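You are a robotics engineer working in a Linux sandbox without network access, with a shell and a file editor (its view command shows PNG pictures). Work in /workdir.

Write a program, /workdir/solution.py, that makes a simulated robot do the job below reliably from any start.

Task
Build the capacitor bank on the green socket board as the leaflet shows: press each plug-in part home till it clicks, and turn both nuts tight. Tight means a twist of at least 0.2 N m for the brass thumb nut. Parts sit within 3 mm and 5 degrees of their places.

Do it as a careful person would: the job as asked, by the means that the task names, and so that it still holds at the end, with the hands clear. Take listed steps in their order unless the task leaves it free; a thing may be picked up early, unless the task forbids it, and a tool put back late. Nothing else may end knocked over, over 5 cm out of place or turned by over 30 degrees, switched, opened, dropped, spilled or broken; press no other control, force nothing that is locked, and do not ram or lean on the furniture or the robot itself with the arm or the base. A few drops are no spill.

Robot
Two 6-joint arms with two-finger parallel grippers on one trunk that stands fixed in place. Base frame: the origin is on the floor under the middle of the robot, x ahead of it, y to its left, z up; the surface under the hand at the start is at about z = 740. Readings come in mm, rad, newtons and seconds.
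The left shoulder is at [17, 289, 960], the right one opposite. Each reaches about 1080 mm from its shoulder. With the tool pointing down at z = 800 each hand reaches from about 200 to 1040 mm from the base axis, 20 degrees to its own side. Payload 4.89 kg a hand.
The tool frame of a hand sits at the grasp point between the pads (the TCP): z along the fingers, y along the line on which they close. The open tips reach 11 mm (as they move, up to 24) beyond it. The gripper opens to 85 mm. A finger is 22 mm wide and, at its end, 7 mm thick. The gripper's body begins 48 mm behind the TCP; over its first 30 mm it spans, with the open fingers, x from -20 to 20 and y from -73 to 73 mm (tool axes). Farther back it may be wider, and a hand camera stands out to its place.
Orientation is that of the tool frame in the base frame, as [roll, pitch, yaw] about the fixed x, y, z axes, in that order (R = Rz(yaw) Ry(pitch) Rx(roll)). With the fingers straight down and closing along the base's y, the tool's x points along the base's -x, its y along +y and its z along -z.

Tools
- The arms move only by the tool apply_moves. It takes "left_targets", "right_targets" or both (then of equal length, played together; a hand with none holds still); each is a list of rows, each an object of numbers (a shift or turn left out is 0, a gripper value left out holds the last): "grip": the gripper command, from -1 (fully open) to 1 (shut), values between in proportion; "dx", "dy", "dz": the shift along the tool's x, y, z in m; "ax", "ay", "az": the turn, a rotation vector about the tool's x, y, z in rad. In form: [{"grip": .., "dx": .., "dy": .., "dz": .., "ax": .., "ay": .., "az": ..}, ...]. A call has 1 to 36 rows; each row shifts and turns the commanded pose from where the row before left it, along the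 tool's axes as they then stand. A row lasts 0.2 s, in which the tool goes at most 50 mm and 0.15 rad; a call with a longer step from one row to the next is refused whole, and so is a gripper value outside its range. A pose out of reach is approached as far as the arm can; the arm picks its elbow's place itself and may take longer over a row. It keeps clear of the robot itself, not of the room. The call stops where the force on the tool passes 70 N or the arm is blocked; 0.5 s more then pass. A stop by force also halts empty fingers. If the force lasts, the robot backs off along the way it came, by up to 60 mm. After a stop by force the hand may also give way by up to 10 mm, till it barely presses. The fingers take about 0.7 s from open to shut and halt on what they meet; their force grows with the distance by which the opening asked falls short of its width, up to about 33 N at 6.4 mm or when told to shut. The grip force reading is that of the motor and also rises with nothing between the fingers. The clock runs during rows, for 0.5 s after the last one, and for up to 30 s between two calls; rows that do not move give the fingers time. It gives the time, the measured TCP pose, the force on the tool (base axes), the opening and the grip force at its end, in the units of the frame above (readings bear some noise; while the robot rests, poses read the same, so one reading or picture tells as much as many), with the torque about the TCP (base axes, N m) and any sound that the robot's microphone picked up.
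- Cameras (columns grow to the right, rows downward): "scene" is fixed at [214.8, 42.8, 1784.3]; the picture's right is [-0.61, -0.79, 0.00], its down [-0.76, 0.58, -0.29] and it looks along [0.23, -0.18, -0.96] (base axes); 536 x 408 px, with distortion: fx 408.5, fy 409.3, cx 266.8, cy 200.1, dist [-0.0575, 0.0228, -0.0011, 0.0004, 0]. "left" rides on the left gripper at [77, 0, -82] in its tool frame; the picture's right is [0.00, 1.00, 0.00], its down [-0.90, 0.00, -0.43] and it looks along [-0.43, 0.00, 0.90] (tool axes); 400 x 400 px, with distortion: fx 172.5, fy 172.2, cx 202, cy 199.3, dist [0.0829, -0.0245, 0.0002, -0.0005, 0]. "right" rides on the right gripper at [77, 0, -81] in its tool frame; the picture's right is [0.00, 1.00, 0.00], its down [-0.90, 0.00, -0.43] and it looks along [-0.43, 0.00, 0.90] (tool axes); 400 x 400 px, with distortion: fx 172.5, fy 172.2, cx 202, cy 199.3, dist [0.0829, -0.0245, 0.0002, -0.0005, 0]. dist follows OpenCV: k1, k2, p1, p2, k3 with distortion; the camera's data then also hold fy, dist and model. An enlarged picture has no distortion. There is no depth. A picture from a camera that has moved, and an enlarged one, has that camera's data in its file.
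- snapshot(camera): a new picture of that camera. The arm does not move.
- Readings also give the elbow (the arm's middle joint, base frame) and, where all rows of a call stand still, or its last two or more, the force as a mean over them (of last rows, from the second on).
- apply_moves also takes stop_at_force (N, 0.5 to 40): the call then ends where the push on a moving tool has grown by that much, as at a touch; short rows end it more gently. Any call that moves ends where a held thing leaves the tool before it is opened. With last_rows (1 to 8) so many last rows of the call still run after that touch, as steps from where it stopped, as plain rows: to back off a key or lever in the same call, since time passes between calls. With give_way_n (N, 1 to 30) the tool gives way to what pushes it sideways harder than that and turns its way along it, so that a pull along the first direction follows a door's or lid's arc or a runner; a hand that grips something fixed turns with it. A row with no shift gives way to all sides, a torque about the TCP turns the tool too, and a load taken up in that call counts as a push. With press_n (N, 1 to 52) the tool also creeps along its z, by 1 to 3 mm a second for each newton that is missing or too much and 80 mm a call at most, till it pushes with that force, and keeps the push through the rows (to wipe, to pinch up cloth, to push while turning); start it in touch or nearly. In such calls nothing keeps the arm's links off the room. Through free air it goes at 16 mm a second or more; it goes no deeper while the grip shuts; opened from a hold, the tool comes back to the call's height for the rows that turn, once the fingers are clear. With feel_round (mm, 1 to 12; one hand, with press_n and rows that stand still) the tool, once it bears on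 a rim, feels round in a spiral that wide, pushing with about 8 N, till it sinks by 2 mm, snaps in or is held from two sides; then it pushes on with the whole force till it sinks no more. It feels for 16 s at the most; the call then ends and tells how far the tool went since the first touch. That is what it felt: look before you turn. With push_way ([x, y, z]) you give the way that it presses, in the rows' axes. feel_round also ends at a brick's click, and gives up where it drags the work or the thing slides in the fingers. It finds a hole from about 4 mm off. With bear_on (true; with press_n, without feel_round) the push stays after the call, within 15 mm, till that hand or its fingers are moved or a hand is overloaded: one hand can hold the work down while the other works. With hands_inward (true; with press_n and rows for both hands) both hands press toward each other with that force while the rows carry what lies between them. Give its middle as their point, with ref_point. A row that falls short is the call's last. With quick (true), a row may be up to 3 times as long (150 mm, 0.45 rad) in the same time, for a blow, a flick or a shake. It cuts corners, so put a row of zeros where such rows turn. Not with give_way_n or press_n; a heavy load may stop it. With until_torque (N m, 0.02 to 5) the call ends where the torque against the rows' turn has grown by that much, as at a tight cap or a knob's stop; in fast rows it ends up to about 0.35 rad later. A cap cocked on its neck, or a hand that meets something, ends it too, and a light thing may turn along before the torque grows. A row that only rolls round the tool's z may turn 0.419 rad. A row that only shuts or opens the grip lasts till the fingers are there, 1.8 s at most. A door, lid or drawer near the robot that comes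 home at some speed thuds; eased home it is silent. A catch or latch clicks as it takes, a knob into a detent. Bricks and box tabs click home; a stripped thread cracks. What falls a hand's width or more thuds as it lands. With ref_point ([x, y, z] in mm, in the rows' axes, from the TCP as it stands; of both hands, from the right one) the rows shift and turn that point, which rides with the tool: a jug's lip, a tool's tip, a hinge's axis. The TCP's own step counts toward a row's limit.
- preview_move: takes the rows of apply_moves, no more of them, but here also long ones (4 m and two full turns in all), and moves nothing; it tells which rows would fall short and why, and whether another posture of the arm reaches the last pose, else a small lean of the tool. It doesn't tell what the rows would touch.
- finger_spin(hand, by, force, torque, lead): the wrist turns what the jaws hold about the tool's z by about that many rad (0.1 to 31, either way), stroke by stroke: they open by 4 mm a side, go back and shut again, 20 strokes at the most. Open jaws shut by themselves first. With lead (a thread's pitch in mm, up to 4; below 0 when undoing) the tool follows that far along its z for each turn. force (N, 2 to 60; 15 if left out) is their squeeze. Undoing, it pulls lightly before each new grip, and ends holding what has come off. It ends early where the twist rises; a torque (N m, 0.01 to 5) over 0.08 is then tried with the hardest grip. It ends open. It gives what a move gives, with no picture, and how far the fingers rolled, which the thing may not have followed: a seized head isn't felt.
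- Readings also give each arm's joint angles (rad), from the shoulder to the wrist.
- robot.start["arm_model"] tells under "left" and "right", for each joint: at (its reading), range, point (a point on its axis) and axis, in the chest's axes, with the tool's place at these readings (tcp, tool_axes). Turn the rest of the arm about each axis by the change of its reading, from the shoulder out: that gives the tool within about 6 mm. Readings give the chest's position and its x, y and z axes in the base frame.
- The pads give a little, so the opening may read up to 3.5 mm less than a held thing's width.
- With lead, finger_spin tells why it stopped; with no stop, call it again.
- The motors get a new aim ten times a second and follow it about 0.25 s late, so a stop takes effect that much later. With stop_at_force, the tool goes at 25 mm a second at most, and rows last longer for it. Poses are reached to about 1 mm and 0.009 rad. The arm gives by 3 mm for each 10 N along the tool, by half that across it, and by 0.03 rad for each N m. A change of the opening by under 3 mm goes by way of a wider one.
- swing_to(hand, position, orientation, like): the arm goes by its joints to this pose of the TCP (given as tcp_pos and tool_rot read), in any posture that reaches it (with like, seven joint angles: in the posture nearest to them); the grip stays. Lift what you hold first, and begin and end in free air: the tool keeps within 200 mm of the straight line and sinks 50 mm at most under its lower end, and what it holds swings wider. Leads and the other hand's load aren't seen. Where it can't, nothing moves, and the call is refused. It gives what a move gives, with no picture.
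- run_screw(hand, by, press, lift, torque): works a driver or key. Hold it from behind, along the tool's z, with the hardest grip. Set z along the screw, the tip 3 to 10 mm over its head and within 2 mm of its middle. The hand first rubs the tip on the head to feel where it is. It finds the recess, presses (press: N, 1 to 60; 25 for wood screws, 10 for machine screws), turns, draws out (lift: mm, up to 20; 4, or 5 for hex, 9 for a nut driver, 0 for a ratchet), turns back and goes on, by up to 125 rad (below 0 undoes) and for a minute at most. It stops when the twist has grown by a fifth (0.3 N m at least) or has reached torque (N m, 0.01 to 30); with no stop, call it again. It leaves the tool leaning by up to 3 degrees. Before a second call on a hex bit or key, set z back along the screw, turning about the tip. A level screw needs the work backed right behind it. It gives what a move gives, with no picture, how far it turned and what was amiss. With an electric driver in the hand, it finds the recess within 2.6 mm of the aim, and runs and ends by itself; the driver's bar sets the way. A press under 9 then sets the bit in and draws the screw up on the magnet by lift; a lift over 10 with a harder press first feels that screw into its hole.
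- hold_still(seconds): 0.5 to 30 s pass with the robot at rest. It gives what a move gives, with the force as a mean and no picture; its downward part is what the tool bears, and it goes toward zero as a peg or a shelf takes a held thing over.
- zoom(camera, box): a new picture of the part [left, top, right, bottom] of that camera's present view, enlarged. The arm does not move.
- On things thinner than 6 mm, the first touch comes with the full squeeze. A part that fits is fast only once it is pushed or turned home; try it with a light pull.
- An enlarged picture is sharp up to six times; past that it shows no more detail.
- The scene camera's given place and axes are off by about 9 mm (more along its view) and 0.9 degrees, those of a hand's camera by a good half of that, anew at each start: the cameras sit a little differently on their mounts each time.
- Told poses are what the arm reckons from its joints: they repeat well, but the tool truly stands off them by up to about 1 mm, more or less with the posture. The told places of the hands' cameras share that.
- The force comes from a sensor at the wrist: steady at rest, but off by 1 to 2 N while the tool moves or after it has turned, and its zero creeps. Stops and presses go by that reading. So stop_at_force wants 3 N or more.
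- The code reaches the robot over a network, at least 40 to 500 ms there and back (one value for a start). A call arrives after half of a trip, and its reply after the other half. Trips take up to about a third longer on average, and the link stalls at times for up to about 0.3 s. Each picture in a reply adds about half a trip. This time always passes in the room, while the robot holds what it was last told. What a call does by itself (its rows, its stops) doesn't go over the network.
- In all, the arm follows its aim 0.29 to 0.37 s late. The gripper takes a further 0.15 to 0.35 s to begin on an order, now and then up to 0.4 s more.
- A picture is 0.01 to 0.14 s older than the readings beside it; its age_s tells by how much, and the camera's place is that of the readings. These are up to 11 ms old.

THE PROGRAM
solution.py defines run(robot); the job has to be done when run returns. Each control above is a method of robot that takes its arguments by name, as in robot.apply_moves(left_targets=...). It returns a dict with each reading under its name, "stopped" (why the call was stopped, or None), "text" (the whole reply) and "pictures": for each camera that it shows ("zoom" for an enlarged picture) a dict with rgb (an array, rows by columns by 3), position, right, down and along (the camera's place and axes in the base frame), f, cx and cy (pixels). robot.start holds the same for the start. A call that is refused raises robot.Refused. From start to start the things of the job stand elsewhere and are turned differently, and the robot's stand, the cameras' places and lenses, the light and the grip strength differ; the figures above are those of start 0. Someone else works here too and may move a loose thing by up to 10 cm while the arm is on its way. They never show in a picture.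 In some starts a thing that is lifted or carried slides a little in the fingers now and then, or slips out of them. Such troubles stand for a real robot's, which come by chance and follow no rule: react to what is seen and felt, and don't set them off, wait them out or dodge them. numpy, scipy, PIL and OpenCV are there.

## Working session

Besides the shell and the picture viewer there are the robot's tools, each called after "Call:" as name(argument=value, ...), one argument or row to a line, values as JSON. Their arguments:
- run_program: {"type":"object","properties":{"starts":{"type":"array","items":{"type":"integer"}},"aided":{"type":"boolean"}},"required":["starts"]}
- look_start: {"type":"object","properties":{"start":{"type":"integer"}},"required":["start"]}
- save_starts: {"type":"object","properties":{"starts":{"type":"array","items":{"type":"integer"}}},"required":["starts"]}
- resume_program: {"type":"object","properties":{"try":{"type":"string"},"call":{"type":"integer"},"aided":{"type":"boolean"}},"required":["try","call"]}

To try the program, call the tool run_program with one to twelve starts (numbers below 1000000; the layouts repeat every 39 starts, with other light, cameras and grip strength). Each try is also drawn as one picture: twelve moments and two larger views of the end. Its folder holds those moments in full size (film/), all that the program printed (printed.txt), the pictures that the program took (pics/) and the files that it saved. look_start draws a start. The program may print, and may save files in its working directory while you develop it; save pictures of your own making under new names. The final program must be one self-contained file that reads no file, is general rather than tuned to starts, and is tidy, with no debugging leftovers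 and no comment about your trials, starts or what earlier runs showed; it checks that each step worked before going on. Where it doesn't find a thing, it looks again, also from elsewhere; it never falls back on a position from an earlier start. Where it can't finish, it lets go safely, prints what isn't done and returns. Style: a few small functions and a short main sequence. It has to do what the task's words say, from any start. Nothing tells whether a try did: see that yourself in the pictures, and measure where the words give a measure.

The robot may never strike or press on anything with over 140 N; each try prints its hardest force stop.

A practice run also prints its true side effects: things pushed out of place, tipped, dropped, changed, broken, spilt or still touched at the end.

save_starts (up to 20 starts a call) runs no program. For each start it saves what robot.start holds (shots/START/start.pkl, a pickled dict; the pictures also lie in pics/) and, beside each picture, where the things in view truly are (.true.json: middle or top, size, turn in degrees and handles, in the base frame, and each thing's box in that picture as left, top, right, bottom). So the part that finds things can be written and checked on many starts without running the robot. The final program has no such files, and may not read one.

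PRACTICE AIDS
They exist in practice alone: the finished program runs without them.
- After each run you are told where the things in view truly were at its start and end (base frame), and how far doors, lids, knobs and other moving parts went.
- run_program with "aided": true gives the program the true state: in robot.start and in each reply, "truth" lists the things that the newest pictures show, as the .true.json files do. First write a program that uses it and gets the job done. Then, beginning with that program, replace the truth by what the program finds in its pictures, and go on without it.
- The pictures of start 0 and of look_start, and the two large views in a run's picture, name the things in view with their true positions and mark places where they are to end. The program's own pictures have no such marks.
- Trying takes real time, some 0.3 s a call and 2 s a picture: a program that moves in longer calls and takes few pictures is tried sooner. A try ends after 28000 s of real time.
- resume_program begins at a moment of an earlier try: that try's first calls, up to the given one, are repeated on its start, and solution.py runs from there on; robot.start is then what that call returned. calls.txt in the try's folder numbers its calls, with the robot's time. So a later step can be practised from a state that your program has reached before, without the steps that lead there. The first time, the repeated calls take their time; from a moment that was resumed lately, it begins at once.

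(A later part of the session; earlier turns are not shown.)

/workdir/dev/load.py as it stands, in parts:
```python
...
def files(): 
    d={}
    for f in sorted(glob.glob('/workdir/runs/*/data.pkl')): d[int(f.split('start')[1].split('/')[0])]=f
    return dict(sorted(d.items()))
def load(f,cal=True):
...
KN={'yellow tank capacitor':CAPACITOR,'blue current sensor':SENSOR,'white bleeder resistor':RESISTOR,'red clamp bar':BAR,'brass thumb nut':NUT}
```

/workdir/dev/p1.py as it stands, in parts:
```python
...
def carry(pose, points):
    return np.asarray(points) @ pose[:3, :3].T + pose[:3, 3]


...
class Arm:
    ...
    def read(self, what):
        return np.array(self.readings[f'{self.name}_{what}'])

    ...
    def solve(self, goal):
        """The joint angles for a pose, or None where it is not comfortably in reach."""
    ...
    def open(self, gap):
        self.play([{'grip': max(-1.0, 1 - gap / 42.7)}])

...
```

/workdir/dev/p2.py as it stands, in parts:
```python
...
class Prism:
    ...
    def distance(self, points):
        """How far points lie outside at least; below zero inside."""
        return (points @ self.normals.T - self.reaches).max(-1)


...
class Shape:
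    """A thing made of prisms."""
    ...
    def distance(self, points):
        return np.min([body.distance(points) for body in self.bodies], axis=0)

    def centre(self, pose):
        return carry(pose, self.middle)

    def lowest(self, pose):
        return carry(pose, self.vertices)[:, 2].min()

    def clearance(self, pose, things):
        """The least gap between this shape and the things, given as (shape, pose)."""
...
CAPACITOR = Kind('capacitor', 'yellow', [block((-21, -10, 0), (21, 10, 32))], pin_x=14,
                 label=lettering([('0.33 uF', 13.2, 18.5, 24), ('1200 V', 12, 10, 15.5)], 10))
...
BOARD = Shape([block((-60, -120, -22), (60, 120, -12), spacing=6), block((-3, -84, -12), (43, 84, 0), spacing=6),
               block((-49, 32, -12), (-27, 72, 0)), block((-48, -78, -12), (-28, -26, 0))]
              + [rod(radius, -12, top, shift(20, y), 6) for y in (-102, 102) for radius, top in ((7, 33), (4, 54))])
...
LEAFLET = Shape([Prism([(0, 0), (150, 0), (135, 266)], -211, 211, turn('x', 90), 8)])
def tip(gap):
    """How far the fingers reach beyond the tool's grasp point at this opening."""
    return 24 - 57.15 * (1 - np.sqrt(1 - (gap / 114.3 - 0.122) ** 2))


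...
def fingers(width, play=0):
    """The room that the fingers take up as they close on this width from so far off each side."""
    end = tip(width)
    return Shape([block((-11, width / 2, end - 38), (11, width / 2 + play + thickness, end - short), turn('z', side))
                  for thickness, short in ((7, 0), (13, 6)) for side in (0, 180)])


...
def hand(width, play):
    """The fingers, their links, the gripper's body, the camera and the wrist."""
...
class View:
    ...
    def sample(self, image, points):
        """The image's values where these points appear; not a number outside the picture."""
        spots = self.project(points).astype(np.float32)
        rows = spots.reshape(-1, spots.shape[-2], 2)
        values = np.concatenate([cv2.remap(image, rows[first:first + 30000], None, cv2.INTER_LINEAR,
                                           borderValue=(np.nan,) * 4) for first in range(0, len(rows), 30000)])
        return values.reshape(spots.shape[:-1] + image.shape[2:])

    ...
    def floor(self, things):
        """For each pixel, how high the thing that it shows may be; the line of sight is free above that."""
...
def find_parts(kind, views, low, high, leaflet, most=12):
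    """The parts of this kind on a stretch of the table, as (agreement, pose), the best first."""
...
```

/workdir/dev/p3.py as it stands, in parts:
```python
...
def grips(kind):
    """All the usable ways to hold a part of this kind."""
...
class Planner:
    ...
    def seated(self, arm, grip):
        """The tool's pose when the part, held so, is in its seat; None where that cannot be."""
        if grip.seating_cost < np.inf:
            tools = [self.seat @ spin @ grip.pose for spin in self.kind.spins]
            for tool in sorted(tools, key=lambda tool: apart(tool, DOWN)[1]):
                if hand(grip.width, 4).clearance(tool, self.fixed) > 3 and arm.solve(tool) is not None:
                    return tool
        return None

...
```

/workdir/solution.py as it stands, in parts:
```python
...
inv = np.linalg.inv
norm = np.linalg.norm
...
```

```bash
cd /workdir; sed -i 's/if hand(grip.width, 4).clearance(tool, self.fixed) > 3 and arm.solve(tool) is not None:/room = hand(grip.width, 4).clearance(shift(z=2) @ tool, self.fixed)\n                if room > 3 and arm.solve(tool) is not None:/' dev/p3.py
cat > dev/t6.py <<'E'
exec(open('/workdir/dev/load.py').read())
F=files()
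def desc(g):
    m=carry(inv(g.pose),g.kind.middle); return 'w%d lean%.0f u%.0f d%.0f a%d'%(g.width,g.lean,m[0],tip(g.width)-m[2],g.area)
for s,xy in eval(sys.argv[1]):
    D=load(F[s]); P=[e for e in D['log'] if e['tag']=='part']; b=D['board']
    e,e2=min(zip(P[::2],P[1::2]),key=lambda q:norm(np.array(q[0]['part']['centre'][:2])-xy))
    t=e['part']; k=KN[t['name']]; c=np.array(t['centre']); V=[e['view'],e2['view']]
    p=min(find_parts(k,V,c-60,c+60,D['leaflet'],most=3),key=lambda x:norm(k.centre(x[1])-c))[1]
    print(s,'part in leaflet frame',carry(inv(D['leaflet']),k.centre(p)),'W',(inv(D['leaflet'])@p)[:3,0])
    V=V+D['V']('survey'); floors=[v.floor([(BOARD,b),(LEAFLET,D['leaflet']),(k.whole,p)]) for v in V]; n=0
    for g in sorted(grips(k),key=lambda g:g.cost-(p@g.pose)[2,2]*-8):
        tool=p@g.pose
        if tool[2,2]>-.9 or fingers(g.width,4).lowest(tool)<742 or g.off_centre>1 and k is not CAPACITOR or abs(tip(g.width)-carry(inv(g.pose),k.middle)[2]-5)>.1: continue
        sh=hand(g.width,5); pts=carry(tool,sh.skin); pts=pts[(pts[:,2]<817)&(k.distance(carry(inv(p),pts))>3.5)]
        ok=np.any([v.sample(f,pts)<pts[:,2]-1 for v,f in zip(V,floors)],axis=0)
        print(desc(g),tool[:3,2].round(1),tool[:3,0].round(1),'carve',(~ok).sum(),'leaf',[round(Shape([bd]).clearance(tool,[(LEAFLET,D['leaflet'])])) for bd in sh.bodies],[a.solve(tool) is not None for a in D['arms']]); n+=1
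        if n>9: break
E
python dev/t6.py "[(6,(849,244)),(13,(808,-189))]"
```

```text
6 part in leaflet frame [ 35.92 238.02   9.68] W [0.54 0.84 0.  ]
w42 lean90 u0 d5 a264 [-0.  0. -1.] [ 0.9 -0.5 -0. ] carve 0 leaf [-7, 30, -12, 30, -7, -11, 20, -43, -7, 1] [True, False]
w42 lean90 u0 d5 a264 [-0.  0. -1.] [-0.9  0.5  0. ] carve 0 leaf [30, -7, 30, -12, -7, -11, -16, 17, -7, 1] [True, False]
w42 lean105 u-0 d5 a292 [ 0.2 -0.1 -1. ] [ 0.8 -0.5  0.3] carve 0 leaf [-7, 27, -11, 27, -1, -4, 30, -32, 11, 30] [True, False]
w42 lean105 u0 d5 a292 [ 0.2 -0.1 -1. ] [-0.8  0.5 -0.3] carve 0 leaf [27, -7, 27, -11, -1, -4, 4, 30, 11, 30] [True, False]
w42 lean75 u0 d5 a292 [-0.2  0.1 -1. ] [ 0.8 -0.5 -0.3] carve 16 leaf [-11, 30, -14, 30, -15, -20, 2, -42, -34, -37] [True, False]
w42 lean75 u0 d5 a292 [-0.2  0.1 -1. ] [-0.8  0.5  0.3] carve 0 leaf [30, -11, 30, -14, -15, -20, -34, 1, -34, -37] [True, False]
w42 lean90 u8 d5 a228 [-0.  0. -1.] [ 0.9 -0.5 -0. ] carve 0 leaf [-2, 30, -7, 30, -2, -5, 25, -41, -2, 5] [True, False]
w42 lean90 u-8 d5 a216 [-0.  0. -1.] [-0.9  0.5  0. ] carve 0 leaf [30, -2, 30, -7, -2, -5, -11, 24, -2, 5] [True, False]
w42 lean90 u-8 d5 a216 [-0.  0. -1.] [ 0.9 -0.5 -0. ] carve 0 leaf [-11, 27, -16, 27, -13, -16, 15, -42, -14, -5] [True, False]
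w42 lean90 u8 d5 a216 [-0.  0. -1.] [-0.9  0.5  0. ] carve 0 leaf [27, -11, 27, -16, -13, -16, -21, 12, -14, -5] [True, False]
13 part in leaflet frame [  52.47 -241.39   19.2 ] W [ 1.    0.06 -0.  ]
w14 lean0 u0 d5 a264 [-0.  0. -1.] [-1. -0.  0.] carve 7 leaf [11, 30, 5, 30, -22, 4, 5, 7, -11, -5] [False, True]
w14 lean0 u0 d5 a264 [-0.  0. -1.] [ 1.  0. -0.] carve 7 leaf [30, 11, 30, 5, -22, 4, 8, 2, -11, -5] [False, False]
w14 lean15 u0 d5 a268 [ 0.3  0.  -1. ] [-1.  -0.  -0.3] carve 8 leaf [11, 30, 5, 30, -15, 5, 7, 15, 3, 27] [True, True]
w14 lean15 u0 d5 a268 [ 0.3  0.  -1. ] [1.  0.  0.3] carve 8 leaf [30, 11, 30, 5, -15, 5, 19, 2, 3, 27] [True, False]
w14 lean15 u-0 d5 a268 [-0.3 -0.  -1. ] [-1.  -0.   0.3] carve 13 leaf [10, 30, 4, 30, -33, 3, 3, 5, -16, -32] [False, True]
w14 lean15 u0 d5 a268 [-0.3 -0.  -1. ] [ 1.   0.  -0.3] carve 22 leaf [30, 10, 30, 4, -33, 3, 6, 2, -16, -32] [False, False]
w48 lean0 u0 d5 a168 [-0.  0. -1.] [ 0. -1. -0.] carve 0 leaf [20, 17, 20, 17, 12, 8, -14, 28, -11, -5] [False, True]
w48 lean0 u-0 d5 a168 [-0.  0. -1.] [-0.  1.  0.] carve 0 leaf [17, 20, 17, 20, 12, 8, 28, -18, -11, -5] [False, True]
w48 lean15 u0 d5 a168 [ 0.  -0.3 -1. ] [ 0.  -1.   0.3] carve 0 leaf [11, 9, 11, 9, -16, -16, -20, -2, -23, -17] [False, True]
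w48 lean15 u-0 d5 a168 [ 0.  -0.3 -1. ] [-0.   1.  -0.3] carve 0 leaf [9, 11, 9, 11, -16, -16, -2, -28, -23, -17] [False, True]
```

```bash
cd /workdir; cat > dev/t7.py <<'E'
exec(open('/workdir/dev/load.py').read())
sel=[int(a) for a in sys.argv[1:]]
for s,f in files().items():
    if sel and s not in sel: continue
    D=load(f); b=D['board']; V=D['V']('survey'); t0=time.time(); out=[]
    fixed=[(BOARD,b),(LEAFLET,D['leaflet'])]
    for name,kind in KN.items():
        T=[np.array(e['part']['centre']) for e in D['log'] if e['tag']=='part' and e['part']['name']==name][::2]
        F=find_parts(kind,V,b[:2,3]+(-330,-480),b[:2,3]+(260,380),D['leaflet'],most=16)
        F=[(sc,p) for sc,p in F if kind.clearance(p,fixed)>-5]
        hit=[min([(norm(kind.centre(p)-c),sc) for sc,p in F],default=(99,0)) for c in T]
        false=[(round(float(sc),2),(kind.centre(p)-b[:3,3]).round().astype(int).tolist()) for sc,p in F if min(norm(kind.centre(p)-c) for c in T)>20 and sc>.45]
        out.append('%s %s%s'%(kind.name.split()[-1][:3],' '.join('%d/%.2f'%h for h in hit if h[0]>9 or h[1]<.7),' F'+str(false).replace(' ','') if false else ''))
    print(s,'%.0fs'%(time.time()-t0),' | '.join(o for o in out if len(o)>4))
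E
python dev/t7.py
```

```text
0 9s cap  F[(0.71,[32,-471,0])] | res  F[(0.98,[-39,-53,-2]),(0.82,[19,-75,-5]),(0.72,[181,-439,-12]),(0.7,[36,-58,-6]),(0.54,[18,-26,-6])] | nut 111/0.73 F[(0.92,[35,-474,-8]),(0.79,[100,244,-10]),(0.75,[106,262,-13]),(0.74,[35,-410,-9]),(0.73,[-254,133,-11]),(0.73,[-222,75,-11]),(0.72,[-198,186,-12]),(0.7,[-204,81,-11]),(0.68,[-157,256,-15]),(0.63,[5,206,-13]),(0.59,[-158,240,-3]),(0.57,[16,181,-5])]
5 11s res  F[(0.95,[-38,-53,-2]),(0.79,[19,73,-5]),(0.76,[20,-70,-1]),(0.72,[19,-36,-10]),(0.67,[18,-52,-11]),(0.64,[37,8,3])] | nut  F[(0.92,[37,-474,-10]),(0.78,[-85,275,-13]),(0.78,[132,211,-10]),(0.76,[-148,186,-10]),(0.75,[37,-412,-9]),(0.73,[-171,184,-10]),(0.73,[-103,263,-12]),(0.72,[82,116,-13]),(0.67,[-219,-30,-14]),(0.62,[-24,246,-5])]
6 10s cap 13/0.92 | res  F[(0.95,[-39,-53,-3]),(0.79,[20,-69,1]),(0.74,[18,-35,-9])] | nut  F[(0.9,[37,-473,-10]),(0.85,[37,-407,-9]),(0.83,[-185,-95,-12]),(0.82,[-167,-92,-12]),(0.8,[-224,184,-13]),(0.79,[-213,171,-9]),(0.79,[-8,266,-17]),(0.78,[191,207,-13]),(0.76,[-5,284,-14]),(0.73,[-239,274,-12]),(0.71,[210,219,-13]),(0.69,[141,-116,-10]),(0.69,[-224,287,-9])]
7 9s cap 9/1.00 | sen  F[(0.68,[-37,54,-5])] | res  F[(0.88,[-38,-52,-3]),(0.81,[20,74,-6]),(0.77,[20,-69,0]),(0.69,[36,53,-12]),(0.66,[20,54,-6])] | nut  F[(0.88,[36,-475,-9]),(0.86,[126,108,-9]),(0.81,[-197,54,-11]),(0.8,[132,247,-10]),(0.8,[141,93,-9]),(0.79,[36,-409,-9]),(0.76,[134,182,-14]),(0.74,[-262,4,-6]),(0.73,[-258,-13,-4]),(0.68,[30,288,-9]),(0.67,[13,274,-5])]
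8 10s res  F[(1.0,[-41,-50,-9]),(0.78,[-245,364,-5]),(0.76,[19,-74,-6]),(0.71,[31,367,1])] | nut  F[(0.79,[37,-471,-7]),(0.79,[36,-412,-9]),(0.78,[119,269,-9]),(0.74,[73,131,-13]),(0.73,[91,140,-11]),(0.73,[-112,195,-12]),(0.72,[136,301,-13]),(0.72,[-55,247,-13]),(0.72,[108,252,-14]),(0.7,[-97,159,-13]),(0.69,[150,288,-10]),(0.69,[-90,138,-15])]
10 13s cap  F[(0.6,[-189,-176,-6]),(0.45,[-218,-126,-1])] | res  F[(0.96,[-38,-51,-3]),(0.84,[19,70,-2]),(0.82,[19,-41,-2]),(0.81,[19,-69,-1]),(0.81,[19,-13,-1]),(0.76,[19,16,-1]),(0.7,[19,46,-3]),(0.46,[138,345,-5])] | nut  F[(0.9,[38,-476,-13]),(0.81,[37,-412,-13]),(0.78,[-155,258,-14]),(0.78,[-8,244,-12]),(0.75,[180,244,-10]),(0.75,[-218,211,-13]),(0.74,[-146,243,-13]),(0.74,[79,-17,-13]),(0.74,[-9,262,-10]),(0.7,[-237,213,-13]),(0.64,[-222,95,-13]),(0.51,[160,238,-10])]
12 10s res  F[(0.87,[-38,-52,-2]),(0.84,[-210,364,-12]),(0.82,[19,-74,-6]),(0.78,[64,364,-12]),(0.78,[65,347,1]),(0.74,[189,-439,-11]),(0.69,[18,19,-9])] | nut 264/0.66 F[(0.78,[119,172,-11]),(0.78,[133,163,-10]),(0.76,[-144,289,-10]),(0.75,[4,158,-13]),(0.75,[-13,156,-10]),(0.74,[37,-476,-9]),(0.74,[92,311,-9]),(0.73,[83,292,-14]),(0.73,[37,-410,-10]),(0.71,[134,-19,-11]),(0.69,[122,-40,-11]),(0.69,[-128,276,-13]),(0.68,[-271,200,-10]),(0.66,[-248,204,-14])]
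13 8s res  F[(0.98,[234,-290,-2]),(0.97,[-37,-53,-1]),(0.91,[185,-448,-12]),(0.84,[-181,-235,2]),(0.67,[187,-472,3])] | nut 100/0.77 F[(0.79,[37,-408,-10]),(0.78,[0,324,-8]),(0.77,[-169,218,-13]),(0.77,[-144,263,-14]),(0.77,[-152,209,-13]),(0.75,[37,-477,-9]),(0.75,[-162,260,-13]),(0.73,[137,328,-14]),(0.71,[-5,306,-9]),(0.7,[102,232,-14]),(0.69,[118,330,-9]),(0.67,[109,247,-9]),(0.66,[-64,226,-11])]
14 11s cap 5/0.60 F[(0.46,[-63,-178,3])] | res  F[(0.86,[-39,-54,0]),(0.8,[65,358,1]),(0.76,[17,-75,-6]),(0.76,[-208,347,1]),(0.74,[186,-432,3]),(0.68,[33,57,-4]),(0.61,[-208,364,-6])] | nut  F[(0.91,[37,-473,-10]),(0.89,[37,-409,-10]),(0.88,[32,301,-15]),(0.77,[28,284,-10]),(0.76,[114,18,-8]),(0.76,[-71,228,1]),(0.74,[95,21,-7]),(0.74,[-267,121,-13]),(0.72,[-192,171,-4]),(0.71,[-17,200,-12]),(0.69,[-284,129,-9]),(0.68,[-18,225,-10]),(0.68,[-198,188,-14])]
15 10s cap 9/0.99 | res  F[(0.89,[-38,-51,-2]),(0.8,[19,-69,-1]),(0.79,[19,-41,-1]),(0.76,[19,-9,-3]),(0.75,[19,19,-3])] | nut  F[(0.92,[35,-474,-10]),(0.87,[-102,142,-13]),(0.86,[196,256,-14]),(0.85,[-125,207,-14]),(0.83,[-121,189,-9]),(0.82,[184,271,-13]),(0.79,[36,-407,-9]),(0.75,[112,195,-14]),(0.73,[149,239,-8]),(0.64,[158,217,-9])]
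17 11s cap 75/0.91 | res  F[(0.93,[-39,-53,-1]),(0.89,[183,-439,-5]),(0.88,[-161,365,-16]),(0.83,[115,364,2]),(0.75,[19,-74,-7]),(0.7,[-166,348,2]),(0.46,[35,49,-9])] | nut  F[(0.9,[36,-476,-12]),(0.83,[105,319,-13]),(0.83,[85,318,-15]),(0.83,[-233,224,-13]),(0.81,[-215,150,-12]),(0.8,[35,-411,-13]),(0.79,[-214,224,-13]),(0.78,[144,211,-10]),(0.77,[-177,202,-13]),(0.71,[32,313,-8]),(0.68,[11,311,-14])]
18 10s res  F[(0.91,[-38,-51,-2]),(0.88,[19,-69,-2]),(0.86,[19,70,-2]),(0.77,[19,-10,-3])] | nut  F[(0.91,[37,-476,-9]),(0.9,[-136,309,-13]),(0.88,[37,-409,-10]),(0.86,[156,290,-9]),(0.84,[-212,161,-10]),(0.83,[-165,271,-12]),(0.82,[-203,180,-13]),(0.81,[-143,277,-9]),(0.81,[135,282,-13]),(0.8,[-130,324,-13])]
23 13s res  F[(0.95,[-39,-53,1]),(0.86,[184,-439,-5]),(0.77,[115,364,2]),(0.75,[18,14,-1]),(0.74,[19,-71,-1]),(0.61,[-160,364,-5]),(0.61,[111,346,3])] | nut  F[(0.83,[141,246,-9]),(0.8,[-148,187,-9]),(0.8,[2,276,-11]),(0.78,[37,-412,-11]),(0.76,[37,-474,-7]),(0.73,[-261,179,-13]),(0.73,[-163,195,-8]),(0.72,[126,237,-9]),(0.72,[89,118,-3]),(0.64,[17,257,-10]),(0.6,[-81,294,-8]),(0.48,[-94,274,-8])]
24 10s cap  F[(0.49,[98,117,-1])] | res  F[(0.91,[-37,-51,-4]),(0.8,[248,-291,-7]),(0.78,[21,-71,-2]),(0.78,[22,73,-6]),(0.59,[21,-29,-2]),(0.59,[21,-2,-3])] | nut  F[(0.92,[37,-476,-9]),(0.89,[37,-410,-10]),(0.86,[-214,199,-15]),(0.8,[-263,273,-13]),(0.77,[-196,203,-13]),(0.77,[-262,291,-14]),(0.75,[198,272,-14]),(0.74,[91,215,-10]),(0.69,[-15,169,-10]),(0.66,[74,197,-10]),(0.65,[-31,153,-10]),(0.62,[-10,227,-11]),(0.48,[-32,225,-6])]
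29 11s res  F[(0.95,[-39,-52,-1]),(0.86,[183,-442,-6]),(0.72,[20,-74,-4]),(0.69,[18,69,-1]),(0.62,[18,-23,-10]),(0.61,[20,-52,-9]),(0.61,[20,36,-8]),(0.56,[19,6,-8]),(0.53,[19,-35,-5])] | nut  F[(0.92,[35,-410,-12]),(0.89,[35,-475,-12]),(0.85,[-166,224,-14]),(0.76,[112,182,-14]),(0.76,[-157,209,-14]),(0.76,[-185,-170,-10]),(0.76,[122,196,-9]),(0.73,[163,259,-10]),(0.71,[8,192,-13]),(0.67,[-240,47,-13]),(0.64,[-186,-152,-13]),(0.59,[153,243,-14])]
30 11s cap 9/0.90 | res  F[(0.97,[-38,-51,-1]),(0.94,[237,-290,-11]),(0.72,[20,70,-1]),(0.68,[20,45,-4]),(0.64,[20,-8,-8]),(0.64,[20,-74,-4]),(0.63,[20,-22,-8]),(0.59,[19,20,-8]),(0.57,[6,-57,0])] | bar 9/0.90 | nut  F[(0.91,[38,-474,-11]),(0.9,[37,-409,-11]),(0.79,[130,180,-12]),(0.77,[-206,213,-10]),(0.75,[-252,164,-10]),(0.75,[131,161,-10]),(0.74,[166,315,-13]),(0.74,[19,300,-12]),(0.72,[-78,112,-6]),(0.71,[-211,230,-10]),(0.7,[-270,158,-9]),(0.65,[183,315,-14]),(0.65,[27,318,-8])]
36 11s cap  F[(0.47,[61,-353,0]),(0.46,[-111,-198,0])] | res  F[(0.97,[-39,-53,-3]),(0.76,[20,-13,0]),(0.73,[20,-41,0])] | nut  F[(0.92,[37,-408,-10]),(0.88,[36,-474,-10]),(0.82,[143,234,-11]),(0.81,[106,-39,-12]),(0.8,[89,-36,-11]),(0.77,[-153,-71,-7]),(0.77,[153,215,-9]),(0.75,[-204,72,-8]),(0.71,[89,99,-11]),(0.71,[-187,74,-13]),(0.64,[-16,177,-4])]
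```

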